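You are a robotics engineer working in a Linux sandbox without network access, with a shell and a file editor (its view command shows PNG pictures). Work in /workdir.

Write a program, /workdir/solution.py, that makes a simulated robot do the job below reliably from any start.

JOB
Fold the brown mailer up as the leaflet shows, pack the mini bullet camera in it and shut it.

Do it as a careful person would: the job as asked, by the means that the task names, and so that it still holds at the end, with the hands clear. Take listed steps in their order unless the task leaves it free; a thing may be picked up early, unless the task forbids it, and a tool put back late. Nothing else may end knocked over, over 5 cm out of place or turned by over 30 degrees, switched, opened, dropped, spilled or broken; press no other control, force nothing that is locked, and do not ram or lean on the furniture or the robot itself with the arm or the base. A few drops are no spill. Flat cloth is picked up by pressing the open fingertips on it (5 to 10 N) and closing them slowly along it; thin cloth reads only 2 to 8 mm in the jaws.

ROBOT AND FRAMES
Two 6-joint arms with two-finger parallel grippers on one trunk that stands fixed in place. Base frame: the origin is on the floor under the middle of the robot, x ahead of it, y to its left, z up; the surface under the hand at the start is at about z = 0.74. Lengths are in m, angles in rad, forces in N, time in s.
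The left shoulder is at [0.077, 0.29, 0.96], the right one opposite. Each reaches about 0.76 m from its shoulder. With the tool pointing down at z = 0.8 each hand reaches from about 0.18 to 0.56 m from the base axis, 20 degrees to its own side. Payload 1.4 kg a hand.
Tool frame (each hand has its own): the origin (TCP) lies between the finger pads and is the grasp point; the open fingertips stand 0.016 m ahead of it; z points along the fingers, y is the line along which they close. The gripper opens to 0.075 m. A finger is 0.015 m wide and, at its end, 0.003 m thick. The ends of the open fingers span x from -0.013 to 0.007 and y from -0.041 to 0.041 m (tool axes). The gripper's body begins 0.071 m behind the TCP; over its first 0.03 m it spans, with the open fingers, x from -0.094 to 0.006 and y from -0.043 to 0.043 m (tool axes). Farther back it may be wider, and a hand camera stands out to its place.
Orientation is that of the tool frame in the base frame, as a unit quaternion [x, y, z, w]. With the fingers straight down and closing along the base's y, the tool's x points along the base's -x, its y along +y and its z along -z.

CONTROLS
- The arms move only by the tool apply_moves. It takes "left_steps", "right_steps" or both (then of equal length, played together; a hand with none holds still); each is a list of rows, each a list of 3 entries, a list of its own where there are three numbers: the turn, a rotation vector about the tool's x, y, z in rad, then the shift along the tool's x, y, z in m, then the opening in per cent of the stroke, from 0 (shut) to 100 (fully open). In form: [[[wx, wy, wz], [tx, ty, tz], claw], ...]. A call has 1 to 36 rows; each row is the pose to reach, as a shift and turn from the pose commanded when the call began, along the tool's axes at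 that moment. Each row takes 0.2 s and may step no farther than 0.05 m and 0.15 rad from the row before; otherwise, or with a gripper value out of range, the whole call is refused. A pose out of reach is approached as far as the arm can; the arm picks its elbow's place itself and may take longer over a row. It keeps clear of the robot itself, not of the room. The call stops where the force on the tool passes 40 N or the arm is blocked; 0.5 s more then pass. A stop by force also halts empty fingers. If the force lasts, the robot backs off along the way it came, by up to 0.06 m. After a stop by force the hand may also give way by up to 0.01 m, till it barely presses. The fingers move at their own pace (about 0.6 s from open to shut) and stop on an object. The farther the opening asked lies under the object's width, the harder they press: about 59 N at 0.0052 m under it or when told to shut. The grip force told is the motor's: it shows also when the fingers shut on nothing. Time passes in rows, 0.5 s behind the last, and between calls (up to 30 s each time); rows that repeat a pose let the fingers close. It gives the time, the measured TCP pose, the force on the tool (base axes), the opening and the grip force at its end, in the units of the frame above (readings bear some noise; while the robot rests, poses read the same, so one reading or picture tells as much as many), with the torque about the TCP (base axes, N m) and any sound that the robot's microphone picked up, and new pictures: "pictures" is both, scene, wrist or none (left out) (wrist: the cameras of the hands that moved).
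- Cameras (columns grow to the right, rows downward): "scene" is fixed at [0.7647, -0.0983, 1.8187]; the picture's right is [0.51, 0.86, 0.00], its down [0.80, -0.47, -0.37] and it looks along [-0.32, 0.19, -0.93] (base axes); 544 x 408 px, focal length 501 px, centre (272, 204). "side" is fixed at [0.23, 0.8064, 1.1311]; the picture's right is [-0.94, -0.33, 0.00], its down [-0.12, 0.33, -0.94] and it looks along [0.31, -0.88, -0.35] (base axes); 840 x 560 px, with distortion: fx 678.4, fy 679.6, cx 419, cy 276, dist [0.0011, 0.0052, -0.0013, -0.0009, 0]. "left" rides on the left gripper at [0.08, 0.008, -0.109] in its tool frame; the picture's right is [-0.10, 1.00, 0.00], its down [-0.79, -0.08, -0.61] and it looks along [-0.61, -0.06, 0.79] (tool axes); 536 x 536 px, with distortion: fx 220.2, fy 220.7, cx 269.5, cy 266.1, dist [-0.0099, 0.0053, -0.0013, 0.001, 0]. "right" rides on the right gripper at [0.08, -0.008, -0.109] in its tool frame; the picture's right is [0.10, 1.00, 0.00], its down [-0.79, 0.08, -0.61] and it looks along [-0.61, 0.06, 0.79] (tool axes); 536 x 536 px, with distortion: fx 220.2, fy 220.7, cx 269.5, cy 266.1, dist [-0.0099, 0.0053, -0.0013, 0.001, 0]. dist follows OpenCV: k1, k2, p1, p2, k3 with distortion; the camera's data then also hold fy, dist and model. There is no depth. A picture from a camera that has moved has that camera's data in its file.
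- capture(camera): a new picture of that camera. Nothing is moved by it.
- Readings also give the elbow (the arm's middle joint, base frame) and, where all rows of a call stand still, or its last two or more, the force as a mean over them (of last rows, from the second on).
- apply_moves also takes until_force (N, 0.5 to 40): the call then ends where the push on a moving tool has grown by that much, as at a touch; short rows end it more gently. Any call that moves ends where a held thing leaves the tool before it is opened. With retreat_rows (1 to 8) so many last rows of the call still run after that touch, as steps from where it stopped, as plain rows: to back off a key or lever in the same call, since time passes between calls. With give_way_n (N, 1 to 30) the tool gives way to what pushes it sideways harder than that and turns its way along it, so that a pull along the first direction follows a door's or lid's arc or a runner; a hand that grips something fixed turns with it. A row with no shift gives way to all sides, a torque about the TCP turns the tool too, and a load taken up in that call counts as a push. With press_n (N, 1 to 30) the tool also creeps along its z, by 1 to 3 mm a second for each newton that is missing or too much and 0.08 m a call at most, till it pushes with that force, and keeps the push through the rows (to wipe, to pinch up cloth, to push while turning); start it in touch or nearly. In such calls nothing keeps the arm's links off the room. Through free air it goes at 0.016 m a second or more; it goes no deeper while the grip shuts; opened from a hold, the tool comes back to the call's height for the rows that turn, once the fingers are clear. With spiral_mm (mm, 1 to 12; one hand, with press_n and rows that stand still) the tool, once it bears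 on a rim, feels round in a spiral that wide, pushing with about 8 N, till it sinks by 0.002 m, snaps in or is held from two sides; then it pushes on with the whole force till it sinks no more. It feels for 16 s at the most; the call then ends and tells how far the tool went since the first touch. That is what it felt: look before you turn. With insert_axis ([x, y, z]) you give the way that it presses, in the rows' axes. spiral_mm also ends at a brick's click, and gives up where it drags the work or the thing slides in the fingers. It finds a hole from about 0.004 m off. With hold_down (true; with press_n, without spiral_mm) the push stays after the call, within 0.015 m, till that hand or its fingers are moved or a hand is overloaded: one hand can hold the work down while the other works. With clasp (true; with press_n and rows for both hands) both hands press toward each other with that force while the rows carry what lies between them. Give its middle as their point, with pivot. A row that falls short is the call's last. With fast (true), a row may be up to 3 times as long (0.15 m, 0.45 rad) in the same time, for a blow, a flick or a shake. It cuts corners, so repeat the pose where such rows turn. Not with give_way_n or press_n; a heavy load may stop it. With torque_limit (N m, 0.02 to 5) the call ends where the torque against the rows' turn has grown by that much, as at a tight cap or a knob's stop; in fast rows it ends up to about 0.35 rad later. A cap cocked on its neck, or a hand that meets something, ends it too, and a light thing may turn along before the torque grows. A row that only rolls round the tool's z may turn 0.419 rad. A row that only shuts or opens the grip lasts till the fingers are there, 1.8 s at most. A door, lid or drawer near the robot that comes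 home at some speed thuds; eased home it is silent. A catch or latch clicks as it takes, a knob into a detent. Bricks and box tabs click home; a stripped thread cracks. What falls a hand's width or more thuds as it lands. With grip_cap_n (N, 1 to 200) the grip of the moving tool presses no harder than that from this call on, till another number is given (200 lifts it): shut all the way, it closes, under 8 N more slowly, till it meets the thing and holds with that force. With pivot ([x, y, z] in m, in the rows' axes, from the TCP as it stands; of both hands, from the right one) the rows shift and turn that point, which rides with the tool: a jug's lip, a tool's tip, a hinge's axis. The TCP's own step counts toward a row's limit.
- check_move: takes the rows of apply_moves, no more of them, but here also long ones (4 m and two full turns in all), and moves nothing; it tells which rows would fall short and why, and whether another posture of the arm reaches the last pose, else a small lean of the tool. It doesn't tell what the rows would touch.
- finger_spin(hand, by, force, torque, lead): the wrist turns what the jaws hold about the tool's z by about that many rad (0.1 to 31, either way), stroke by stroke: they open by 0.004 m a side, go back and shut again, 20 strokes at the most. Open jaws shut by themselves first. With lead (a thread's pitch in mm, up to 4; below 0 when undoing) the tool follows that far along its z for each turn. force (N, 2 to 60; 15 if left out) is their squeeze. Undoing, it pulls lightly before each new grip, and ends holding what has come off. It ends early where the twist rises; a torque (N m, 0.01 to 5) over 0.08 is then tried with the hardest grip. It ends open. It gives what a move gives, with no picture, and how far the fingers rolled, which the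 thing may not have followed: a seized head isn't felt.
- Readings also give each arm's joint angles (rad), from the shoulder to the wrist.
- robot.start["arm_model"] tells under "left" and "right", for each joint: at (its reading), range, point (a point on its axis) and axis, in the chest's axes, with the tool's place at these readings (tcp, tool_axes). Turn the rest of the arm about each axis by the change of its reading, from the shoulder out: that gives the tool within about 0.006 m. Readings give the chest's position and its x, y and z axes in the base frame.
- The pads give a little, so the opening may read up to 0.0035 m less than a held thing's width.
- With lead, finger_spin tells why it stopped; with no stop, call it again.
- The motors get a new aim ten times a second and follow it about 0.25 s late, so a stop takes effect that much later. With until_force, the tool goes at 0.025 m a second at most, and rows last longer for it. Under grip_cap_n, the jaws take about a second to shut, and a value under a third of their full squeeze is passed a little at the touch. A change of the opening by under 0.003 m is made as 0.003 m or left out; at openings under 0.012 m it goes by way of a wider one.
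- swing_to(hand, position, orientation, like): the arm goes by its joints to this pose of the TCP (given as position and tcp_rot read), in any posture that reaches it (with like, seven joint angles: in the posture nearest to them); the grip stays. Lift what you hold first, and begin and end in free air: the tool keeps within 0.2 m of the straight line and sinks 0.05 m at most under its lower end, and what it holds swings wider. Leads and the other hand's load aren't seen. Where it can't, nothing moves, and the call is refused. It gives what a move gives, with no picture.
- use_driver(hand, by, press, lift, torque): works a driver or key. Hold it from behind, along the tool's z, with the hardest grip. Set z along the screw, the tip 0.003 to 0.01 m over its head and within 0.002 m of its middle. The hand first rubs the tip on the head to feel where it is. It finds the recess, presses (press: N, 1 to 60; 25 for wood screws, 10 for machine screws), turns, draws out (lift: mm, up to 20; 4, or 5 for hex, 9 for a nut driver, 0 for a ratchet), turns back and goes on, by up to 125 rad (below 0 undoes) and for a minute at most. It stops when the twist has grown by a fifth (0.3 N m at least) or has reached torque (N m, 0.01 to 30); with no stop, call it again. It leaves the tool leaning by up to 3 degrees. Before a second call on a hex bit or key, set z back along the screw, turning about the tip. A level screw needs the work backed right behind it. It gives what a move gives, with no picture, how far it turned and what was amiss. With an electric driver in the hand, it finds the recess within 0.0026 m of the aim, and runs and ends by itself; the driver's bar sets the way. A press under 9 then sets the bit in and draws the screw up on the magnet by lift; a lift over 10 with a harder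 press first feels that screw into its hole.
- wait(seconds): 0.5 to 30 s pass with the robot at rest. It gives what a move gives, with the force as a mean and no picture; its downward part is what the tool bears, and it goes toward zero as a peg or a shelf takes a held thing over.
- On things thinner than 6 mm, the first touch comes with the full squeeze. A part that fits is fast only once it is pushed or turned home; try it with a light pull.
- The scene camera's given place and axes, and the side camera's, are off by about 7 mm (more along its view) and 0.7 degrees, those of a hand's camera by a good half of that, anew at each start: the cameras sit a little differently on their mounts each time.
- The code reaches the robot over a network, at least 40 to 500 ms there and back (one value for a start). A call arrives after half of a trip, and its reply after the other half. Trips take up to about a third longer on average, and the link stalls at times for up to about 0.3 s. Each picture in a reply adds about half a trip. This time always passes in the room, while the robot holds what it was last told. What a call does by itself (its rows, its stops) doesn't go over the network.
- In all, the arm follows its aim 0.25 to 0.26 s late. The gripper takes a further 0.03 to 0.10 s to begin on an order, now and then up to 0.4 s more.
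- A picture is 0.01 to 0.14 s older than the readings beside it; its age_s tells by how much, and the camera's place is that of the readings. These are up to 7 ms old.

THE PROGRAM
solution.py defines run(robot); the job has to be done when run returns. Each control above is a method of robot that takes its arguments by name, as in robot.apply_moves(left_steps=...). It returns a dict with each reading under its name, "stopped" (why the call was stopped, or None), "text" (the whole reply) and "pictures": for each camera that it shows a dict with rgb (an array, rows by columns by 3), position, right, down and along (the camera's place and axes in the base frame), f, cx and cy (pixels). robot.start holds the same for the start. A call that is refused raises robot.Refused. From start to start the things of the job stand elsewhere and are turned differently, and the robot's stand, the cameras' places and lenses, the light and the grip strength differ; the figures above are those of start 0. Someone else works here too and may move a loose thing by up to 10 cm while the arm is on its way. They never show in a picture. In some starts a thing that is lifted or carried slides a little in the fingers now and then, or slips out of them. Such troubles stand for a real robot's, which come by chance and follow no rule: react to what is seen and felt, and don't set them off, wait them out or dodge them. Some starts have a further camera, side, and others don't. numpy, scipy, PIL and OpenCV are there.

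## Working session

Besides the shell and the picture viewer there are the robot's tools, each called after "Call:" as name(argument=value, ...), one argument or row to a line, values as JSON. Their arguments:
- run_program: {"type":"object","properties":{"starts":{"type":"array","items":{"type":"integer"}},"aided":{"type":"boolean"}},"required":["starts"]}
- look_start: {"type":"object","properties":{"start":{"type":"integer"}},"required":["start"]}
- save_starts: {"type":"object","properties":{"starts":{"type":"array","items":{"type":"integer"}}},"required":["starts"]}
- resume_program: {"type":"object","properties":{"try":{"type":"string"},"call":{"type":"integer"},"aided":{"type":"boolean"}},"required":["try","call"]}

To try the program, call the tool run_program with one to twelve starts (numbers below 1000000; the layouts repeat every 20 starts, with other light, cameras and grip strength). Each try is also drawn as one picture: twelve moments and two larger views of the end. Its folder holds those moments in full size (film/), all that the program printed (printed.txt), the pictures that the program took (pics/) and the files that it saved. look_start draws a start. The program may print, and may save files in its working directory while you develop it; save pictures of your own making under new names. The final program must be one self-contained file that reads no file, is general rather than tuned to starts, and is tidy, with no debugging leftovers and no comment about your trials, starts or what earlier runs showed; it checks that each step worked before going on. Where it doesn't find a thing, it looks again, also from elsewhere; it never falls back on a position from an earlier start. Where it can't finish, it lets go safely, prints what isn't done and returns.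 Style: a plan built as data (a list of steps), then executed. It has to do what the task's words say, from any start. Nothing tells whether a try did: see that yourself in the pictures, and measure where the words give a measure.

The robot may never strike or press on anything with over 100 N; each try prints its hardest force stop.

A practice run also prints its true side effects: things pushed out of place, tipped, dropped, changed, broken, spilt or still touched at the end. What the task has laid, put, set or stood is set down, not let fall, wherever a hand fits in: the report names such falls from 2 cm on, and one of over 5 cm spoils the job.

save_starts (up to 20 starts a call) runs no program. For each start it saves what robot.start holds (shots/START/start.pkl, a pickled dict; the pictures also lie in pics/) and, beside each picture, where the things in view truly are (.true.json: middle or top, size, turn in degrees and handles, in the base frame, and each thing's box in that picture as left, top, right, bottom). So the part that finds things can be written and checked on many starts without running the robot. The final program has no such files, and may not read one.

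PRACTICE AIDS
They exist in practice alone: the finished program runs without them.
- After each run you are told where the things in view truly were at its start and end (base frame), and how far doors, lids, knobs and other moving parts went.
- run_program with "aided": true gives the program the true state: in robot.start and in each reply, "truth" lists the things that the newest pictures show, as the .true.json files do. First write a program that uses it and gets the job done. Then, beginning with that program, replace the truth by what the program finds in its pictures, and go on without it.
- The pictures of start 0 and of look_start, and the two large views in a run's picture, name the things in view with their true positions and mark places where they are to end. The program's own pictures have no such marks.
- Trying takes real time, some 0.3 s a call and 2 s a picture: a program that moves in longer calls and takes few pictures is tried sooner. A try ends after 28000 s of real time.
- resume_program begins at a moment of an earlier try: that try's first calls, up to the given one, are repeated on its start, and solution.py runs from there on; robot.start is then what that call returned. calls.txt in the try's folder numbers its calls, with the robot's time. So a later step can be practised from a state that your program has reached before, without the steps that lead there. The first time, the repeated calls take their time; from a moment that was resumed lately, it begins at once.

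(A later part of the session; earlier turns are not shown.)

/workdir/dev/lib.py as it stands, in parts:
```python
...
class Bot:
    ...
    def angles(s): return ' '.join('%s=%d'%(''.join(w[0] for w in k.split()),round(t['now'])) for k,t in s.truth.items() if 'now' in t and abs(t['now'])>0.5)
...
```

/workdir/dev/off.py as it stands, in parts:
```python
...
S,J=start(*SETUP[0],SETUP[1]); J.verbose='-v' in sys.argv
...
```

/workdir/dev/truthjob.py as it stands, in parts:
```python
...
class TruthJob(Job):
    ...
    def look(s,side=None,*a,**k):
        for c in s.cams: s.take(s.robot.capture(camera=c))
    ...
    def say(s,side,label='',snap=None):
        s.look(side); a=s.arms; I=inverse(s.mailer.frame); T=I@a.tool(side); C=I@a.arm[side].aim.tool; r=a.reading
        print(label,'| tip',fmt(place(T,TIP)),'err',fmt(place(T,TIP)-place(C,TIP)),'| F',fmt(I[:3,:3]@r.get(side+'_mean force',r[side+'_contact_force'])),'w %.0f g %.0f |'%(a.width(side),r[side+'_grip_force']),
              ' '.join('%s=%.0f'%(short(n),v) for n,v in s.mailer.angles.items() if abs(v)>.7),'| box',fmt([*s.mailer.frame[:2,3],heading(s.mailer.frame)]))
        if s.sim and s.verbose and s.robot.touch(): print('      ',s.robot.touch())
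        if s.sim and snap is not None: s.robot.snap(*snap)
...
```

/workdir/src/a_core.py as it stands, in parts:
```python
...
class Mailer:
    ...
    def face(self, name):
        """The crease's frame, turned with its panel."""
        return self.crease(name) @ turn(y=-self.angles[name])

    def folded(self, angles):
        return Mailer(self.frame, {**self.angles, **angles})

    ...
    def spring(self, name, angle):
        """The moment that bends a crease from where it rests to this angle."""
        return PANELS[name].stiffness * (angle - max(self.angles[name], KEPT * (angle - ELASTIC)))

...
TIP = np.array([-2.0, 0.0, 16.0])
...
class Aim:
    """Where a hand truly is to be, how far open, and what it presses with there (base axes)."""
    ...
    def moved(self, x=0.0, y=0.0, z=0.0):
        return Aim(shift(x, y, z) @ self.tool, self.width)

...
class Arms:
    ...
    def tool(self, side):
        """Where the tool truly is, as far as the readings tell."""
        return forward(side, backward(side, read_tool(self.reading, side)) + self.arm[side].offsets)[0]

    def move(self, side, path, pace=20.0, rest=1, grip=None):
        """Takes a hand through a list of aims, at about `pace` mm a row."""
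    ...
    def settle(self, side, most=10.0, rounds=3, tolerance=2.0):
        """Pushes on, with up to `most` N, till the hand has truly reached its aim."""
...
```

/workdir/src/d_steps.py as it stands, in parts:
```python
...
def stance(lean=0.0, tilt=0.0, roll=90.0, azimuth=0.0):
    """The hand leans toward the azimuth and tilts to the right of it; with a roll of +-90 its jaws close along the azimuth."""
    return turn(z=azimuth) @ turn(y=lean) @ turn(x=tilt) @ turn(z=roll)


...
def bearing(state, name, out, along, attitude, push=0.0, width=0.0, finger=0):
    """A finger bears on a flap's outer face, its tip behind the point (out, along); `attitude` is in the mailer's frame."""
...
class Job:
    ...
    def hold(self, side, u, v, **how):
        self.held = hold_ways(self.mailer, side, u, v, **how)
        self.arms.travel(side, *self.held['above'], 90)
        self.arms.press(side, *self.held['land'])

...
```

```bash
cd /workdir; cat src/d_steps.py
```

```text
# ---------------------------------------------------------------- the hands' ways

FINGER = 3.0        # the thickness of a fingertip
CAP = 10
BLADE = np.vstack([np.linspace((tip, y, 16), (root, 2 * y, -71), 40) for tip, root in [(5, 6), (-9, -60)] for y in (-FINGER, FINGER)])


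def stance(lean=0.0, tilt=0.0, roll=90.0, azimuth=0.0):
    """The hand leans toward the azimuth and tilts to the right of it; with a roll of +-90 its jaws close along the azimuth."""
    return turn(z=azimuth) @ turn(y=lean) @ turn(x=tilt) @ turn(z=roll)


def steps_between(first, last, step):
    return np.linspace(first, last, int(np.ceil(abs(last - first) / step)) + 1)


def pinch_ways(mailer, name, along, flip, lean, dip, tilt=0.0, press=23.0):
    """Bends a flap up with one hand: one fingertip stands behind the crease, the other takes the edge, and the hand rolls."""
    crease, length, angle = mailer.crease(name), PANELS[name].length, mailer.angles[name]
    inset = min(STROKE - 7 - length * cos(angle), 28)
    level = -dip if length * sin(angle) < 6 else 2

    def pinch(roll, width, push=0.0, lift=0.0):
        return aim(crease, (-inset, along, CARD / 2 + lift), stance(-roll, tilt, 90 * flip), width, flip, (0, 0, -push))

    depth = length * sin(angle - max(level, -2)) - inset * sin(level)
    rolling = []
    for roll in [*np.arange(level, 4, 0.8), *steps_between(4, lean, 3)]:
        slope = np.degrees(np.arcsin(min((depth + inset * sin(roll)) / length, 0.8)))
        rolling.append(pinch(roll, length * cos(slope) + inset * cos(roll), press - max(roll, 0) / 6).opened(0))
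    return {'above': [pinch(level, STROKE, lift=20 + length * sin(angle))],
            'land': [pinch(level, STROKE, press)],
            'shut': rolling[:1], 'roll': rolling[1:], 'unroll': [pinch(lean / 2, STROKE, 14)],
            'leave': [pinch(0, STROKE, 4), pinch(0, STROKE, lift=length + 10)]}


@dataclass
class Grip:
    """How a hand holds a panel by its edge: where its fingertips are, and how it is tilted in the panel's plane."""
    side: str
    panel: str
    out: float
    along: float = 0.0
    tilt: float = 0.0
    flip: int = 1

    def on(self, mailer, width=0.0, press=0.0, moment=np.zeros(3)):
        face = mailer.face(self.panel)
        return aim(face, (self.out, self.along, 0), stance(90, self.tilt, 90 * self.flip), width,
                   force=face[2, :3] * -press, moment=moment @ face[:3, :3])


def bearing(state, name, out, along, attitude, push=0.0, width=0.0, finger=0):
    """A finger bears on a flap's outer face, its tip behind the point (out, along); `attitude` is in the mailer's frame."""
    face = state.face(name)
    point = place(inverse(state.frame) @ face, (out, along, 0))
    tool = aim(state.frame, point, attitude, width, finger).tool
    blade = place(inverse(face) @ tool, BLADE * (1, 0.5 if finger else 1, 1) + (0, finger * (width + FINGER) / 2, 0))
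    low, high = PANELS[name].bounds
    over = np.all((blade[:, :2] > low) & (blade[:, :2] < high), axis=1)
    tool = shift(*-face[:3, 2] * (blade[over, 2].max() + CARD / 2)) @ tool
    tool = shift(z=max(0, TABLE_Z + 6 - place(tool, TIP)[2])) @ tool
    force = face[:3, 2] * push
    return Aim(tool, width, force, np.cross(tool[:3, :3] @ (TIP + (0, finger * width / 2, 0)), force))


def hold_ways(mailer, side, u, v, tilt=30.0, lean=0.0, press=25.0):
    """The shut fingers press the floor down, from the hand's own side."""
    s = SIDES[side]

    def at(push=0.0):
        return aim(mailer.frame, (u, s * v, CARD), stance(lean, -s * tilt, -90 * s), force=(0, 0, -push))

    return {'above': [at().moved(z=70).drawn_back(20)], 'land': [at(press)], 'leave': [at(), at().moved(z=70).drawn_back(30)]}


def raise_ways(mailer, station, final, angle, tilt, flip):
    """Raises the back wall by its left ear: the mailer slides to its station, then the ear straightens as the wall comes over."""
    name = 'left back ear'
    grip = Grip('left', name, 27, -4, tilt, flip)

    def at(wall, part=1.0):
        state = mailer.toward(station, part).folded({'back wall': wall, name: np.interp(wall, (36, 92), (angle, 0))})
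        return grip.on(state, press=wall / 15, moment=-state.crease('back wall')[:3, 1] * mailer.spring('back wall', wall))

    sliding = [at(np.interp(part, (0, 1), (mailer.angles['back wall'], 36)), part) for part in np.linspace(0, 1, 7)]
    upright = mailer.toward(station, 1).folded({'back wall': 77, name: 16})
    easing = [grip.on(upright.folded({'back wall': wall, name: (118 - wall) / 3}), press=wall / 30) for wall in (118, 104, 90, 78)]
    easing += [grip.on(upright.toward(final, part)) for part in (0.5, 1)]
    reach, opened = Aim(sliding[0].tool, 64), Aim(easing[-1].tool, 30)
    return {'above': [reach.moved(z=50)], 'reach': [reach], 'shut': sliding[:1], 'slide': sliding[1:],
            'rise': [at(wall) for wall in steps_between(42, 104, 6)], 'over': [at(wall) for wall in steps_between(110, 130, 7)],
            'ease': easing, 'open': [opened], 'leave': [opened.drawn_back(45), opened.drawn_back(45).moved(-90, 50, 15)]}


def front_wall_ways(mailer, side, along=48, tilt=22):
    """Pushes the lifted front wall up and over as far as it goes."""
    name, s = 'front wall', SIDES[side]

    def at(angle, push=True):
        attitude = stance(np.interp(angle, (30, 70, 130), (-27, -12, 0)), -s * tilt, -90 * s)
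        return bearing(mailer.folded({name: angle}), name, np.interp(angle, (25, 60), (47, 42)), -s * along, attitude,
                       push * max(mailer.spring(name, angle), 0) / 46)

    first, outward = at(mailer.angles[name]), mailer.crease(name)[:3, 0]
    last = at(70, False).moved(*12 * outward)
    return {'above': [first.moved(*12 * outward + (0, 0, 40))], 'reach': [first.moved(*12 * outward), first.moved(*3 * outward)],
            'sweep': [at(angle) for angle in steps_between(mailer.angles[name], 132, 7)[1:]],
            'leave': [at(angle, False) for angle in (115, 100, 85)] + [last, last.moved(z=45)]}


def ear_ways(mailer, side, wall, most=157):
    """Sweeps an ear round to the inner face of its wall."""
    name, s, back = f'{side} {wall} ear', SIDES[side], 1 if wall == 'back' else -1

    def at(angle, push=True):
        force = push * max(mailer.spring(name, angle), 0) / 30
        state = mailer.folded({name: angle})
        lean, tilt, roll = (np.interp(angle, (0, 60, 150), keys) for keys in EAR_STANCE[wall])
        return bearing(state, name, 36, s * back * 14, stance(lean, -s * tilt, -s * roll), force)

    first, last = at(mailer.angles[name]), at(75, False)
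    behind = first.moved(*-15 * mailer.face(name)[:3, 2])
    clear = last.moved(*mailer.frame[:3, 1] * s * 12)
    return {'above': [behind.drawn_back(70)], 'reach': [behind, first],
            'sweep': [at(angle) for angle in steps_between(mailer.angles[name], most, 10)[1:]],
            'leave': [at(angle, False) for angle in (135, 115, 95)] + [clear, clear.drawn_back(60)]}


EAR_STANCE = {'back': ((-12, -28, -28), (42, 36, 5), (0, 0, 0)), 'front': ((-15, -10, 0), (20, 32, 25), (90, 90, 90))}


def carry_states(mailer, station, limit=np.inf):
    """The mailer on its way to another place, never farther out than `limit`."""
    distance, angle = gap(mailer.frame, mailer.toward(station, 1).frame)
    states = [mailer.toward(station, part) for part in steps_between(0, 1, 1 / max(distance / 30, angle / 8, 1))]
    return [Mailer(shift(x=min(0, limit - state.corners()[:, 0].max())) @ state.frame, state.angles) for state in states]


class Job:
    def pinch_up(self, side, name, along, lean=38, flips=(-1, 1)):
        arms = self.arms
        for dip in (4, 6.5, 2.5):
            ways = easiest(side, partial(pinch_ways, self.mailer, name, along, lean=lean, dip=dip), tilt=(0, -10, 10, -20, 20), flip=flips)
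            arms.travel(side, *ways['above'], 60)
            higher = arms.press(side, *ways['land'])
            ways = {key: [replace(goal, tool=shift(z=higher) @ goal.tool) for goal in way] for key, way in ways.items()}
            self.say(side, 'land %.1f' % higher)
            arms.move(side, ways['shut'], pace=100, rest=3, grip=CAP)
            caught = arms.width(side) > 30
            self.say(side, 'shut')
            if caught:
                arms.move(side, ways['roll'])
                self.say(side, 'roll', (90, 5, (0, 0, 50), .35))
                caught = arms.width(side) > 25
                arms.move(side, ways['unroll'], pace=30)
            arms.move(side, ways['leave'], pace=30)
            self.look()
            if caught:
                return
        raise Trouble(f'the {name} does not come up')

    def drag_ways(self, station, limit, angle, tilt, flip=-1):
        name = 'left back ear'
        grip = Grip('left', name, (4 + 20 * cos(angle)) / sin(angle), 6, tilt, flip)
        taken = self.mailer.folded({name: angle})
        open_hand = grip.on(taken, 40)
        outward = taken.crease(name)[:3, 0] * 35
        states = carry_states(taken, station, limit)
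        bends = np.linspace(taken.angles[name], 98, len(states))
        carried = [grip.on(state.folded({name: bend}), press=3) for state, bend in zip(states, bends)]
        return {'above': [open_hand.moved(*outward + (0, 0, 45))], 'reach': [open_hand.moved(*outward), open_hand],
                'shut': [grip.on(taken, press=1)], 'carry': carried,
                'open': [grip.on(states[-1].folded({name: 65}), 50)], 'leave': [grip.on(states[-1].folded({name: 65}), 50).drawn_back(70)]}

    def drag(self, station):
        arms, side = self.arms, 'left'
        limit = self.mailer.corners()[:, 0].max() + 5
        ways = easiest(side, partial(self.drag_ways, station, limit), angle=(45, 55), tilt=(0, -10, 10, -20, 20, -30, 30), flip=(-1, 1))
        arms.travel(side, *ways['above'], 60)
        arms.move(side, ways['reach'], pace=12)
        self.say(side, 'reach', (0, 10, (84, 110, 30), .2))
        arms.move(side, ways['shut'], pace=100, rest=3, grip=200)
        self.say(side, 'shut', (0, 10, (84, 110, 30), .2))
        arms.move(side, ways['carry'])
        self.say(side, 'carried', (200, 25))
        arms.move(side, ways['open'] + ways['leave'])
        self.say(side, 'free')

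    def raise_back(self, station, final):
        arms, side = self.arms, 'left'
        ways = easiest(side, partial(raise_ways, self.mailer, station, final), angle=(70,), tilt=(42,), flip=(-1,))
        print(why(side, ways))
        arms.travel(side, *ways['above'], 70)
        arms.move(side, ways['reach'], pace=12)
        arms.move(side, ways['shut'], pace=100, rest=3, grip=200)
        self.say(side, 'shut', (90, 10, (84, 110, 50), .35))
        rest = self.mailer.angles['back wall']
        arms.move(side, ways['slide'])
        self.say(side, 'slid')
        hold = hold_ways(self.mailer, 'right', -28, -10, 25, -10, 20)
        arms.travel('right', *hold['above'], 70)
        arms.press('right', *hold['land'])
        arms.move(side, ways['rise'])
        self.say(side, 'half', (150, 30, (54, 60, 80), .45))
        arms.move('right', [hold['leave'][0], hold['leave'][0].moved(-30, -40, 70), hold['leave'][0].moved(-50, -150, 120)])
        arms.move(side, ways['over'])
        arms.settle(side, 16, 2)
        self.say(side, 'raised', (-10, 20, (54, 60, 80), .45))
        arms.move(side, ways['ease'])
        arms.move(side, ways['open'], rest=3)
        arms.move(side, ways['leave'])
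        self.say(side, 'free', (-10, 20, (54, 60, 80), .45))

    def hold(self, side, u, v, **how):
        self.held = hold_ways(self.mailer, side, u, v, **how)
        self.arms.travel(side, *self.held['above'], 90)
        self.arms.press(side, *self.held['land'])

    def let_go(self, side):
        self.arms.move(side, self.held['leave'], pace=30)
        self.arms.travel(side, self.held['leave'][-1].moved(-20, 130 * SIDES[side], 50))

    def sweep(self, side, ways, view=None):
        arms = self.arms
        arms.travel(side, *ways['above'], 80)
        arms.move(side, ways['reach'], pace=15)
        self.say(side, 'reach', view)
        arms.move(side, ways['sweep'])
        arms.settle(side, 12)
        self.say(side, 'swept', view)
        arms.move(side, ways['leave'], pace=25)
        self.say(side, 'free')
```

```bash
cd /workdir; cat dev/sim.py; cat dev/truthjob.py; cat dev/build.py dev/off.py dev/mc.py dev/h.py dev/x6.py dev/x4.py dev/x1.py dev/crop.py dev/mont.py
```

```text
"""Offline stand-in for the robot and the mailer, built from measurements."""
import numpy as np, mujoco, cv2, pickle
exec(open('/workdir/dev/lib.py').read())
TH=2.8
def panels():
    P=[('floor',None,None,None,0,[(-54,-93.3),(54,-93.3),(54,93.3),(-54,93.3)]),
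       ('front wall','floor',(-54,0),(0,1),180,[(-54,-90),(-54,90),(-112,90),(-112,-90)]),
       ('back wall','floor',(54,0),(0,-1),180,[(54,-90),(54,90),(112,90),(112,-90)]),
       ('lid','back wall',(112,0),(0,-1),164,[(112,-82),(112,82),(216.6,82),(216.6,-82)]),
       ('tuck flap','lid',(216.6,0),(0,-1),156,[(216.6,78),(250,77),(262,72),(267.5,60),(267.5,-60),(262,-72),(250,-77),(216.6,-78)])]
    for n,s in(('left',1),('right',-1)):
        m=lambda L:[(u,v*s) for u,v in L]
        for e,t in(('front',-1),('back',1)):
            P.append((f'{n} {e} ear',e+' wall',(83*t,90*s),(s,0),53,m([(57*t,90),(110*t,90),(110*t,113),(95*t,138),(60*t,138),(57*t,135)])))
        P+=[(n+' outer wall','floor',(0,93.3*s),(s,0),110,m([(-55,93.3),(55,93.3),(55,151.3),(-55,151.3)])),
            (n+' wall top',n+' outer wall',(0,151.3*s),(s,0),102,m([(-51,151.3),(51,151.3),(51,158),(-51,158)])),
            (n+' inner wall',n+' wall top',(0,158*s),(s,0),102,m([(-51,158),(51,158),(48,213),(-48,213)])),
            (n+' lid wing','lid',(162,82*s),(s,0),96,m([(114,82),(120,101),(136,119),(160,131),(193,131),(210,82)]))]
    return P
PAN=panels()
def f(v): return ' '.join('%.6g'%x for x in np.ravel(v))
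def build(B,mu,thick):
    A=[];ch={}
    for p in PAN: ch.setdefault(p[1],[]).append(p)
    def body(p):
        n,par,piv,ax,L,poly=p; V=[(u/1e3,v/1e3,z/1e3) for u,v in poly for z in(0,TH)]
        A.append(f'<mesh name="{n}" vertex="{f(V)}"/>')
        j='<freejoint/>' if par is None else f'<joint name="{n}" pos="{f([piv[0]/1e3,piv[1]/1e3,TH/2e3])}" axis="{f([*ax,0])}" range="-3.1 3.1" stiffness="1" damping="{.00004*L}" armature="2e-5"/>'
        at='' if par else f'pos="{f(B[:3,3])}" quat="{f(np.roll(Rot.from_matrix(B[:3,:3]).as_quat(),1))}"'
        return f'<body name="{n}" {at}>{j}<geom name="{n}" type="mesh" mesh="{n}" density="170" rgba=".8 .6 .35 1"/>'+''.join(body(c) for c in ch.get(n,[]))+'</body>'
    box=body(PAN[0]); arms='';act='';eq=''
    for s in(1,-1):
        V=[(x,s*y,z) for x,z,t in[(.005,.016,.003),(-.009,.016,.003),(-.06,-.071,thick),(.006,-.071,thick)] for y in(0,t)]
        A.append(f'<mesh name="fin{s}" vertex="{f(V)}"/>')
    for h in('left','right'):
        P,Ax,T0=CH[h]; x=''; b=2 if h=='left' else 4
        G=f'contype="{b}" conaffinity="{7-b}" rgba=".3 .3 .35 1" mass="0"'
        geo=['',f'<geom type="capsule" size=".035" fromto="{f([*P[1],*P[2]])}" {G}/>',f'<geom type="capsule" size=".03" fromto="{f([*(P[2]+[.03,0,.06]),*P[3]])}" {G}/>',f'<geom type="capsule" size=".033" fromto="{f([*P[3],*(P[4]-[.02,0,0])])}" {G}/>','','']
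        for j in range(6):
            x+=f'<body name="{h}{j}" gravcomp="1"><inertial pos="{f(P[min(j+1,5)] if j<5 else P[5]-[0,0,.04])}" mass="{[.2,1.2,.9,.45,.35,.5][j]}" diaginertia=".001 .001 .001"/><joint name="{h}{j}" pos="{f(P[j])}" axis="{f(Ax[j])}" ref="{ZERO[j]}" armature="{.032 if j<3 else .0018}" frictionloss="{BAND[j]*KP[j]}" solreffriction=".004 1" solimpfriction=".999 .9999 .001"/>'+geo[j]
            act+=f'<position joint="{h}{j}" kp="{KP[j]}" kv="{5 if j<3 else 1}"/>'
        x+=f'<body name="{h} hand" pos="{f(T0[:3,3])}" quat="0 0 1 0"><geom name="{h} body" type="box" pos="-.044 0 -.086" size=".05 .043 .015" {G}/><geom name="{h} motor" type="cylinder" size=".034" fromto="-.044 0 -.1 -.044 0 -.16" {G}/><geom name="{h} stalk" type="capsule" size=".006" fromto="-.02 0 -.12 .08 0 -.12" {G}/><geom name="{h} cam" type="sphere" size=".018" pos=".088 0 -.118" {G}/>'
        for s in(1,-1):
            x+=f'<body gravcomp="1"><inertial pos="0 0 0" mass=".05" diaginertia="1e-5 1e-5 1e-5"/><joint name="{h}f{s}" type="slide" axis="0 {s} 0" range="0 .0375" armature=".5"/><geom name="{h} finger{"A" if s>0 else "B"}" type="mesh" mesh="fin{s}" priority="1" solimp=".9995 .9999 .0002" friction="{mu}" {G}/></body>'
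        arms+=x+'</body>'*7
        act+=f'<position joint="{h}f1" kp="45000" kv="300" forcerange="-118 118"/>'; eq+=f'<joint joint1="{h}f1" joint2="{h}f-1" solref=".004 1"/>'
    return f'''<mujoco><compiler angle="radian"/><option timestep=".001" integrator="implicitfast" cone="elliptic" impratio="10"><flag multiccd="enable"/></option>
<default><geom friction=".5" solref=".004 1" solimp=".98 .999 .0005" contype="1" conaffinity="7"/></default><asset>{''.join(A)}</asset>
<worldbody><geom name="table" type="plane" pos="0 0 .74" size="2 2 .1" rgba=".9 .9 .85 1"/><geom name="platform" type="box" pos="0 0 .855" size=".16 .45 .035" contype="1" conaffinity="1" rgba=".2 .2 .2 1"/>{box}{arms}</worldbody><actuator>{act}</actuator><equality>{eq}</equality></mujoco>'''
class Sim:
    class Refused(Exception): pass
    def __init__(s,B,sets={},mu=1.,keep=.63,k=2.2,thick=.006,err=np.eye(4)):
        s.m=m=mujoco.MjModel.from_xml_string(build(B,mu,thick)); s.d=d=mujoco.MjData(m); s.keep=keep; s.err=err
        s.names=[p[0] for p in PAN[1:]]; s.j=np.array([m.joint(n).id for n in s.names]); s.a=m.jnt_qposadr[s.j]; s.k=np.array([p[4] for p in PAN[1:]])*k/1e3
        x=np.radians([sets.get(n,0) for n in s.names]); d.qpos[s.a]=x; s.rest=x/1.12; s.anch=x+s.rest*.04
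        m.jnt_stiffness[s.j]=4*s.k; s.cmd={}; s.q={}; s.claw={}; s.cap={}; s.shots=[]; s.lock={}
        s.qa={h:[m.joint(f'{h}{j}').qposadr[0] for j in range(6)] for h in CH}
        for i,h in enumerate(CH):
            s.q[h]=np.array([.3,.265,1.524,1.347,1.559,.3]); s.cmd[h]=fk(h,s.q[h]); d.qpos[s.qa[h]]=s.q[h]; d.ctrl[7*i:7*i+7]=[*s.q[h],.0375]; s.claw[h]=100; s.cap[h]=59
            for t in(1,-1): d.joint(f'{h}f{t}').qpos=.0375
        s.run(.3,{h:s.q[h] for h in CH}); s.start=s.reply()
    def run(s,t,goal):
        m,d=s.m,s.d; n=int(round(t/.005)); y=np.radians(17.2)
        for i in range(n):
            for k,h in enumerate(CH):
                q=s.q[h]+(goal[h]-s.q[h])*(i+1)/n; d.ctrl[7*k:7*k+6]+=(q-d.ctrl[7*k:7*k+6])*.05
                v=.0002 if s.cap[h]<59 else .0003; c=d.ctrl[7*k+6]; now=d.joint(h+'f1').qpos[0]
                d.ctrl[7*k+6]=max(c+np.clip((s.claw[h]*.000375 if s.claw[h]>0 else -.003)-c,-v,v),now-s.cap[h]*2/45000)
            x=d.qpos[s.a]; s.rest=np.minimum(np.maximum(s.rest,s.keep*(x-y)/1.12),np.maximum((x+1.07*y)/.88,x+y)); b=np.abs(s.rest)*.04+1e-4
            s.anch=np.clip(s.anch,x-b,x+b); m.qpos_spring[s.a]=(s.rest+3*s.anch)/4
            for h in CH:
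                ids=[s.names.index(f'{h} {n}') for n in('outer wall','wall top','inner wall')]; a=x[ids]
                e=np.array([93.3,1.4])+sum(L*np.array([np.cos(t),np.sin(t)]) for L,t in zip((58,6.7,55),np.cumsum(a)))
                if abs(e[0]-86.6)<2 and e[1]<6: s.lock[h]=1
                if h in s.lock: m.qpos_spring[s.a[ids]]=np.pi/2; m.jnt_stiffness[s.j[ids]]=10
            mujoco.mj_step(m,d,5)
        s.q=dict(goal)
    def apply_moves(s,left_steps=None,right_steps=None,grip_cap_n=None,pictures=None):
        S={h:r for h,r in(('left',left_steps),('right',right_steps)) if r}; C=dict(s.cmd)
        for h in S:
            if grip_cap_n: s.cap[h]=min(59,grip_cap_n)
        for i in range(len(next(iter(S.values())))):
            g=dict(s.q)
            for h in S:
                w,t,c=S[h][i]; s.cmd[h]=C[h]@pose(t,rv(w)); g[h]=ik(h,s.cmd[h],s.q[h]); s.claw[h]=c
            s.run(.2,g); s.watch()
        s.run(.7,s.q); return s.reply()
    bad=()
    def watch(s):
        for a,b,F,p in s.contacts():
            if any(k in a+b for k in('body','motor','stalk','cam','platform','?')) or(a[:4]!=b[:4] and 'finger' in a and 'finger' in b): s.bad=tuple({*s.bad,a+'/'+b})
    def contacts(s):
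        o=[];F=np.zeros(6)
        for i,c in enumerate(s.d.contact):
            mujoco.mj_contactForce(s.m,s.d,i,F)
            if F[0]>.02: o.append((s.m.geom(c.geom1).name or '?',s.m.geom(c.geom2).name or '?',c.frame.reshape(3,3).T@F[:3],c.pos.copy()))
        return o
    def box(s): b=s.d.body('floor'); return pose(b.xpos,b.xmat.reshape(3,3))
    def touch(s):
        I=inv(s.box()); D={}
        for a,b,F,p in s.contacts():
            if a=='table' and 'finger' not in b: continue
            D.setdefault((a,b),[]).append((F,p))
        sh=lambda n:''.join(w[0] for w in n.split())+(n[-1] if 'finger' in n else '')
        return '; '.join('%s>%s @%s F%s'%(sh(a),sh(b),f(np.round(ap(I,np.mean([p for F,p in v],0))*1e3)),f(np.round(I[:3,:3]@sum(F for F,p in v),1)+0)) for(a,b),v in D.items())
    def reply(s):
        r={'t':s.d.time,'stopped':None,'text':'','pictures':{}}
        for k,h in enumerate(CH):
            q=s.d.qpos[s.qa[h]]; T,J=fk(h,q,True); F=-np.linalg.solve(J.T,KP*(s.q[h]-q))
            r.update({h+'_position':T[:3,3],h+'_tcp_rot':Rot.from_matrix(T[:3,:3]).as_quat(),h+'_joint angles':np.insert(q,2,0),h+'_width':2*s.d.joint(h+'f1').qpos[0],h+'_grip_force':max(0,-s.d.actuator_force[7*k+6]/2),h+'_contact_force':F[:3],h+'_ft_torque':F[3:]})
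        B=s.box()@s.err; r['truth']=[{'name':'brown mailer','centre':B[:3,3],'yaw':np.degrees(np.arctan2(B[1,0],B[0,0]))-90}]+[{'name':n,'now':np.degrees(s.d.qpos[a])} for n,a in zip(s.names,s.a)]
        if s.bad: r['text']='HIT '+' '.join(s.bad); s.bad=()
        return r
    def capture(s,camera): return s.reply()
    def wait(s,seconds): s.run(min(seconds,1),s.q); return s.reply()
    def snap(s,az=200,el=25,at=(0,0,60),span=.42,n=300):
        B=s.box(); c=ap(B,np.array(at)/1e3); a,e=np.radians([az,el]); back=B[:3,:3]@[np.cos(a)*np.cos(e),np.sin(a)*np.cos(e),np.sin(e)]; D=1.5
        r=np.cross([0,0,1],back); r/=np.linalg.norm(r); dn=np.cross(r,back); g=(np.arange(n)-n/2)/n*span/D; X,Y=np.meshgrid(g,g)
        V=(-back+X[...,None]*r+Y[...,None]*dn).reshape(-1,3); ids=np.zeros(n*n,'i4'); dist=np.zeros(n*n); N=np.zeros(n*n*3)
        s.m.geom_group[s.m.geom('platform').id]=1
        mujoco.mj_multiRay(s.m,s.d,c+back*D,V.ravel(),np.array([1,0,0,0,0,0],'u1'),1,-1,ids,dist,N,n*n,10.)
        im=s.m.geom_rgba[ids,:3]*(.55+.45*np.abs(N.reshape(-1,3)@(.5*back+[0,0,.6]+.3*r)))[:,None]; im[ids<0]=1; im=im.reshape(n,n,3); I=ids.reshape(n,n)
        im[(I!=np.roll(I,1,0))|(I!=np.roll(I,1,1))]*=.4; s.shots.append((np.clip(im,0,1)*255).astype('u1')[...,::-1])
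    def sheet(s,cols=4):
        S=s.shots+[s.shots[0]*0]*(-len(s.shots)%min(cols,len(s.shots))); cv2.imwrite('/workdir/dev/m.png',np.vstack([np.hstack(S[i:i+cols]) for i in range(0,len(S),cols)]))
def why(side,ways):
    o=[]
    for k,p in ways.items():
        Q=np.array([sum(motor_joints(side,g)) for g in p]); M=np.minimum(Q-LOWER,UPPER-Q); i,j=np.unravel_index(M.argmin(),M.shape)
        o.append('%s[%d] j%d%s %.2f r%.0f'%(k,i,j+1,'+' if UPPER[j]-Q[i,j]<Q[i,j]-LOWER[j] else '-',M[i,j],min(map(room,p))))
    return ' | '.join(o)
def short(n): return ''.join(w[0] for w in n.split())
def fmt(v,d=0): return ' '.join('%.*f'%(d,x) for x in np.ravel(v)).replace('-0 ','0 ')
class TruthJob(Job):
    cams=['scene']
    def __init__(s,robot):
        s.arms=Arms(robot); s.robot=robot; s.mailer=Mailer(np.eye(4)); s.sim=type(robot).__name__=='Sim'; s.verbose=True; s.take(robot.start)
        if s.sim:
            mv=s.arms.move
            def move(*a,**k):
                mv(*a,**k)
                if s.arms.reading['text']: print('   !!',s.arms.reading['text'])
            s.arms.move=move
    def take(s,r):
        for t in r['truth']:
            n=t['name'].replace('brown mailer ','')
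            if n=='brown mailer': s.mailer.frame=shift(*np.multiply(t['centre'][:2],1000),TABLE_Z)@turn(z=t['yaw']+90)
            elif 'now' in t: s.mailer.angles[n]=t['now']
            elif 'camera' in n: s.item=t
    def look(s,side=None,*a,**k):
        for c in s.cams: s.take(s.robot.capture(camera=c))
    def mark(s,name):
        if s.sim: return
        import pickle
        st={'n':s.robot.n,'frame':s.mailer.frame,'angles':s.mailer.angles,'arm':{h:{**vars(a),'aim':vars(a.aim)} for h,a in s.arms.arm.items()}}
        pickle.dump(st,open('state_%s.pkl'%name,'wb')); print('MARK',name,'call',s.robot.n)
    def restore(s,st):
        s.robot.n=st['n']; s.mailer=Mailer(st['frame'],st['angles'])
        for h,a in s.arms.arm.items(): vars(a).update(st['arm'][h]); a.aim=Aim(**a.aim)
    def say(s,side,label='',snap=None):
        s.look(side); a=s.arms; I=inverse(s.mailer.frame); T=I@a.tool(side); C=I@a.arm[side].aim.tool; r=a.reading
        print(label,'| tip',fmt(place(T,TIP)),'err',fmt(place(T,TIP)-place(C,TIP)),'| F',fmt(I[:3,:3]@r.get(side+'_mean force',r[side+'_contact_force'])),'w %.0f g %.0f |'%(a.width(side),r[side+'_grip_force']),
              ' '.join('%s=%.0f'%(short(n),v) for n,v in s.mailer.angles.items() if abs(v)>.7),'| box',fmt([*s.mailer.frame[:2,3],heading(s.mailer.frame)]))
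        if s.sim and s.verbose and s.robot.touch(): print('      ',s.robot.touch())
        if s.sim and snap is not None: s.robot.snap(*snap)
class Counted:
    def __init__(s,r): s.r=r; s.n=0; s.log=[]; s.J=None; s.start=r.start; s.Refused=r.Refused
    def __getattr__(s,k):
        f=getattr(s.r,k)
        def g(**a):
            s.n+=1; o=f(**a)
            s.log.append(dict(n=s.n,k=k,a=a,o={x:y for x,y in o.items() if x!='pictures'},arm={h:dict(cmd=m.commanded,aim=vars(m.aim),off=m.offsets) for h,m in s.J.arms.arm.items()} if s.J else None))
            for w in('click','thud','crack','sound'):
                if w in o['text']: print('   HEARD',[l for l in o['text'].split('\n') if w in l]); break
            return o
        return g
DQ0={'left':np.radians([.53,-.51,1.55,-3.38,.29,1.2]),'right':np.radians([-.13,-.19,1.42,-1.93,-.68,-1.91])}
def run(robot):
    import pickle
    J=TruthJob(Counted(robot)); J.robot.J=J
    for h in SIDES: J.arms.arm[h].offsets=DQ0[h]; a=J.arms.arm[h]; a.aim=Aim(J.arms.tool(h),a.aim.width)
    if STATE: J.restore(pickle.loads(STATE))
    try: go(J)
    except (Trouble,robot.Refused) as e: print('TROUBLE',str(e)[:600])
    finally: pickle.dump(J.robot.log,open('log.pkl','wb'))
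"""build.py exp.py [state.pkl]: makes an aided dev solution.py"""
import sys,glob,py_compile
st=open(sys.argv[2],'rb').read() if len(sys.argv)>2 else None
open('/workdir/solution.py','w').write('\n\n'.join(open(f).read() for f in sorted(glob.glob('/workdir/src/*.py'))+['/workdir/dev/truthjob.py',sys.argv[1]])+'\nSTATE=%r\n'%st)
py_compile.compile('/workdir/solution.py',doraise=True)
"""off.py exp.py: runs go(J) on the stand-in"""
exec(open('/workdir/dev/h.py').read()); SETUP=((401,100,10),{}); exec(open(sys.argv[1]).read())
S,J=start(*SETUP[0],SETUP[1]); J.verbose='-v' in sys.argv
try: go(J)
except Trouble as e: print('TROUBLE',e)
if S.shots: S.sheet()
"""mc.py exp.py [n]: runs go(J) on the stand-in under perception errors; prints result(J)"""
import io,contextlib,multiprocessing as mp,sys,os
os.environ['OMP_NUM_THREADS']=os.environ['OPENBLAS_NUM_THREADS']='1'
exec(open('/workdir/dev/h.py').read()); ERR=4; CASES=[{}]
def result(J): return ' '.join('%s=%.0f'%(short(n),v) for n,v in J.mailer.angles.items() if abs(v)>3)
exec(open(sys.argv[1]).read())
def one(a):
    case,i=a; globals().update(case); r=np.random.default_rng(i); e=r.uniform(-1,1,3)*[ERR,ERR,ERR/2]*(i>0)
    S,J=start(*SETUP[0],SETUP[1],err=SIMNS['pose'](np.r_[e[:2],0]/1e3,SIMNS['Rz'](r.uniform(-1.5,1.5)*(i>0))),mu=r.uniform(.7,1.2) if i else 1); J.verbose=False
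    global TABLE_Z; TABLE_Z=740+e[2]; J.look()
    o=io.StringIO(); t=''
    with contextlib.redirect_stdout(o):
        try: go(J)
        except Trouble as x: t=' TROUBLE %s'%x
    J.look(); hits={w for l in o.getvalue().split('\n') if '!!' in l for w in [l[10:]]}
    return '%s e=%s | %s%s %s'%(case or '',fmt(e),result(J),t,' HIT '+max(hits,key=len) if hits else '')
with mp.Pool(2) as p:
    for l in p.imap(one,[(c,i) for c in CASES for i in range(int(sys.argv[2]) if len(sys.argv)>2 else 4)]): print(l,flush=True)
"""Harness: loads src/*.py into one namespace with the stand-in."""
import sys,copy,pickle,glob,time,numpy as np
SIMNS={}; exec(open('/workdir/dev/sim.py').read(),SIMNS)
for _f in sorted(glob.glob('/workdir/src/*.py')): exec(compile(open(_f).read(),_f,'exec'),globals())
exec(open('/workdir/dev/truthjob.py').read())
def start(x,y,yaw,sets={},**kw):
    S=SIMNS['Sim'](SIMNS['pose']([x/1e3,y/1e3,.74],SIMNS['Rz'](yaw)),sets,**kw); return S,TruthJob(S)
LAY=[(401,100,10),(338,140,-38),(272,145,-11),(380,175,27),(336,168,12),(297,50,-5),(384,150,22),(422,157,32),(282,57,-18),(405,43,27),(301,111,16),(365,201,10),(325,133,-12),(249,291,-17),(415,76,-34),(379,108,-35),(341,141,-12),(399,140,35),(321,131,30),(349,166,5)]
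def mailer_at(x,y,yaw,ang={}): return Mailer(shift(x,y,TABLE_Z)@turn(z=yaw)).folded(ang)
def flat(w): return [g for v in w.values() for g in v]
def rank(side,make,n=3,**ch):
    R=[]
    for v in product(*ch.values()):
        p=flat(make(**dict(zip(ch,v)))); R.append((round(ease(side,p),1),round(reach_margin(side,p),2),round(min(map(room,p))),v))
    return sorted(R,key=lambda r:-r[0])[:n]
def go(J):
    J.look(); a=J.arms; m=J.mailer.folded({}); n='front wall'
    if J.sim: J.hold('right',15,40)
    def at(angle,push=True):
        g=bearing(m.folded({n:angle}),n,42,-48,stance(np.interp(angle,(30,70,130),(-27,-12,-5)),-22,-90),0)
        if push:
            M=max(m.spring(n,angle),0)/46; nrm=m.folded({n:angle}).face(n)[:3,2]; way=nrm+np.interp(angle,(110,150),(0,1))*np.array([0,0,-1.]); F=way*M/(way@nrm)
            g=Aim(g.tool,0,F,np.cross(g.tool[:3,:3]@TIP,F))
        return g
    a.move('left',[at(69).moved(-12,0,30),at(69).moved(-12)]+[at(x) for x in range(69,131,7)]); J.say('left','130')
    for x in(140,150,158,166):
        a.move('left',[at(x)]); J.say('left','%d'%x)
    a.settle('left',20); J.say('left','settled')
    a.move('left',[at(x,False) for x in(150,130,115,100,85)]+[at(75,False).moved(-10),at(75,False).moved(-10,0,50)]); J.say('left','free')
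SETUP=((422,11,-12),{'front wall':69,'back wall':58})
def go(J):
    J.look()
    for i in range(2): J.pinch_up('left','front wall',-40,33,(1,)); print(J.mailer.angles['front wall'])
    J.arms.travel('left',J.arms.arm['left'].aim.moved(0,100,30))
    J.hold('right',15,40)
    J.look()
    J.sweep('left',front_wall_ways(J.mailer,'left'),(90,15,(0,0,70),.4))
    J.mark('front')
    for w in('front','back'):
        J.sweep('left',ear_ways(J.mailer,'left',w),(150,50,(0,40,50),.4))
    J.arms.travel('left',J.arms.arm['left'].aim.moved(-40,130,30))
    J.let_go('right'); J.mark('leftears')
SETUP=((419,11,-6),{'left back ear':19,'back wall':70})
def go(J):
    J.look()
    J.pinch_up('left','left back ear',6)
    J.mark('pinched')
    J.drag((350,80,42))
    J.mark('dragged')
    J.raise_back((355,30,0))
    J.mark('back')
"""crop.py run cam x y z half zoom idx... : crops pictures round a base point (mm)"""
import sys,json,glob,numpy as np,cv2
run,cam=sys.argv[1:3]; P=np.array(sys.argv[3:6],float)/1e3; half=int(sys.argv[6]); zoom=float(sys.argv[7]); cols=int(sys.argv[8])
F=sorted(glob.glob(f'/workdir/runs/{run}_*/pics/*_{cam}.png')); idx=[int(i) for i in sys.argv[9:]] or range(len(F)); O=[]
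for i in idx:
    j=json.load(open(F[i][:-4]+'.json')); d=P-j['position']; z=d@j['along']; u=j['cx']+j['f']*(d@j['right'])/z; v=j['cy']+j['f']*(d@j['down'])/z
    im=cv2.warpAffine(cv2.imread(F[i]),np.array([[zoom,0,(half-u)*zoom],[0,zoom,(half*.8-v)*zoom]]),(int(2*half*zoom),int(1.6*half*zoom)),flags=cv2.INTER_CUBIC)
    im=(255*(im/255.)**.75).astype('u1'); cv2.putText(im,F[i][-12:-4],(3,12),0,.4,(0,255,255)); O.append(im)
O+=[O[0]*0]*(-len(O)%min(cols,len(O))); cv2.imwrite('/workdir/dev/m.png',np.vstack([np.hstack(O[i:i+cols]) for i in range(0,len(O),cols)]))
import sys
from PIL import Image, ImageDraw
def mont(files,out,cols=3,scale=1.0,gamma=0.8):
    ims=[]
    for f in files:
        im=Image.open(f).convert('RGB').point(lambda v:255*(v/255)**gamma)
        if scale!=1: im=im.resize((int(im.width*scale),int(im.height*scale)),Image.LANCZOS)
        ImageDraw.Draw(im).text((4,4),f.split('/')[-1],fill=(255,255,0)); ims.append(im)
    w=max(i.width for i in ims);h=max(i.height for i in ims)
    cols=min(cols,len(ims))
    W=Image.new('RGB',(w*cols,h*((len(ims)+cols-1)//cols)))
    for i,im in enumerate(ims): W.paste(im,((i%cols)*w,(i//cols)*h))
    W.save(out)
if __name__=='__main__': mont(sys.argv[3:],'/workdir/dev/m.png',int(sys.argv[1]),float(sys.argv[2]))
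```

View /workdir/start0/pics/000_scene.png

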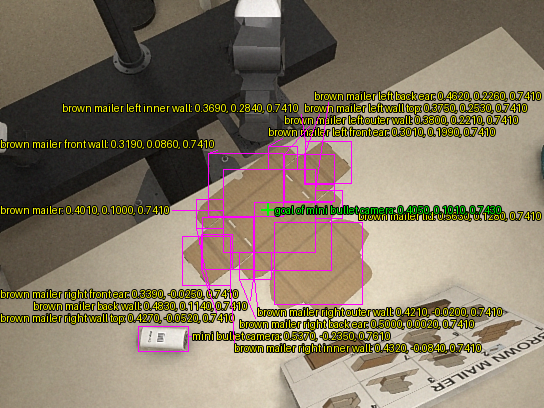

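View /workdir/dev/leaf.png

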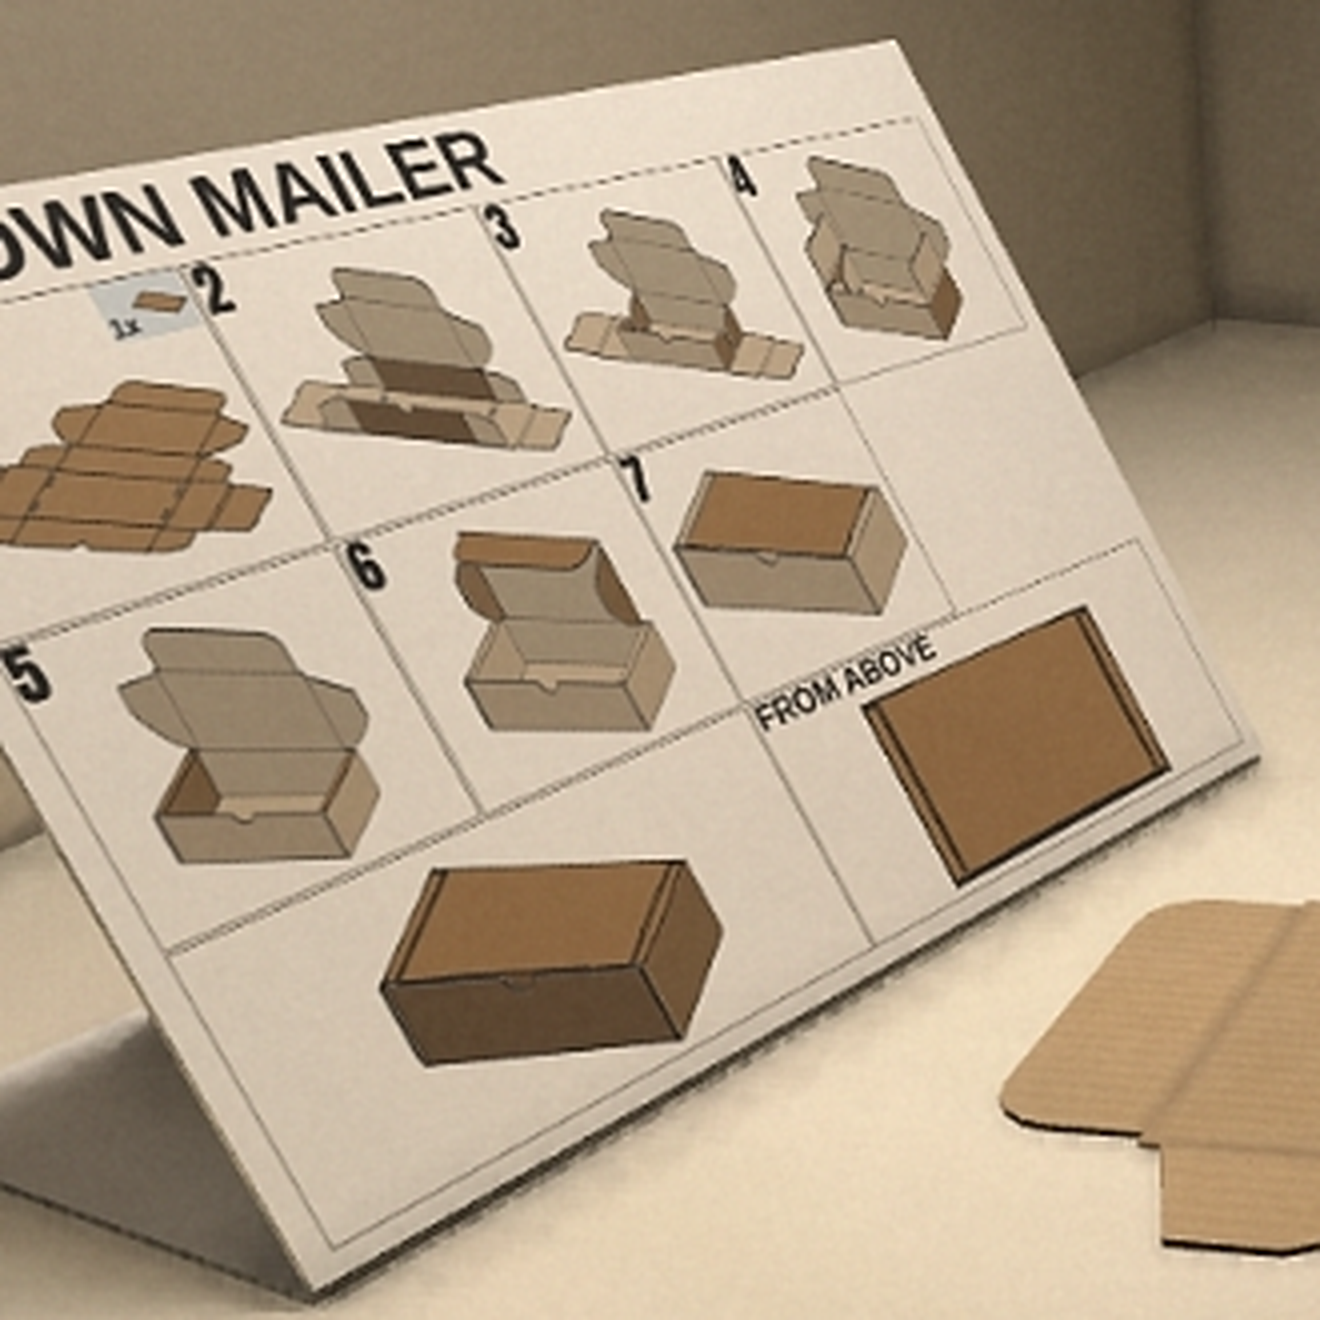

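```bash
cd /workdir; cat > dev/x6.py <<'E'
SETUP=((422,11,-12),{'front wall':69,'back wall':58})
def go(J):
    J.cams=['scene','side']
    J.look(); a=J.arms; m=J.mailer.folded({}); n='front wall'; print(m.angles[n])
    if J.sim: J.hold('right',15,40)
    def at(angle,push=True):
        g=bearing(m.folded({n:angle}),n,40,-48,stance(np.interp(angle,(30,70,130),(-27,-12,-5)),-22,-90),0)
        if push:
            M=max(m.spring(n,angle),0)/44; nrm=m.folded({n:angle}).face(n)[:3,2]; way=nrm+np.interp(angle,(110,150),(0,1))*np.array([0,0,-1.]); F=way*M/(way@nrm)
            g=Aim(g.tool,0,F,np.cross(g.tool[:3,:3]@TIP,F))
        return g
    a.move('left',[at(55,False).moved(-25,0,50),at(55,False).moved(-25)]); J.say('left','behind')
    a.move('left',[at(x) for x in range(60,131,7)]); J.say('left','130')
    for x in(140,150,158,166):
        a.move('left',[at(x)]); J.say('left','%d'%x)
    a.settle('left',20); J.say('left','settled')
    a.move('left',[at(x,False) for x in(150,130,115,100,85)]+[at(75,False).moved(-10),at(75,False).moved(-10,0,50)]); J.say('left','free')
E
python dev/off.py dev/x6.py && python dev/build.py dev/x6.py runs/031_start0/state_front.pkl
```

```text
68.91118003875778
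behind | tip -111 43 28 err 0 0 -0 | F 0 1 5 w -3 g 36 | fw=69 bw=56 l=-1 | box 422 11 -12
130 | tip -44 47 39 err -11 -1 3 | F -14 1 13 w -3 g 34 | fw=110 bw=56 l=-1 | box 423 11 -12
140 | tip -40 47 37 err -12 -1 6 | F -13 1 16 w -3 g 34 | fw=117 bw=56 l=-1 | box 423 11 -12
150 | tip -35 47 33 err -11 -1 8 | F -12 2 18 w -3 g 34 | fw=128 bw=56 l=-1 | box 423 11 -12
158 | tip -32 47 31 err -11 -1 10 | F -12 2 20 w -3 g 35 | fw=133 bw=56 l=-1 lfe=-3 rfe=-3 | box 423 11 -13
166 | tip -31 47 30 err -13 -1 15 | F -12 2 23 w -3 g 35 | fw=135 bw=56 l=-1 lfe=-4 rfe=-4 | box 423 10 -13
settled | tip -30 47 29 err -11 -1 14 | F -9 3 31 w -3 g 33 | fw=137 bw=56 l=-1 lfe=-8 rfe=-8 | box 424 10 -13
free | tip -83 45 89 err 0 0 1 | F 1 1 -4 w -3 g 36 | fw=76 bw=56 l=-1 | box 424 10 -13
```

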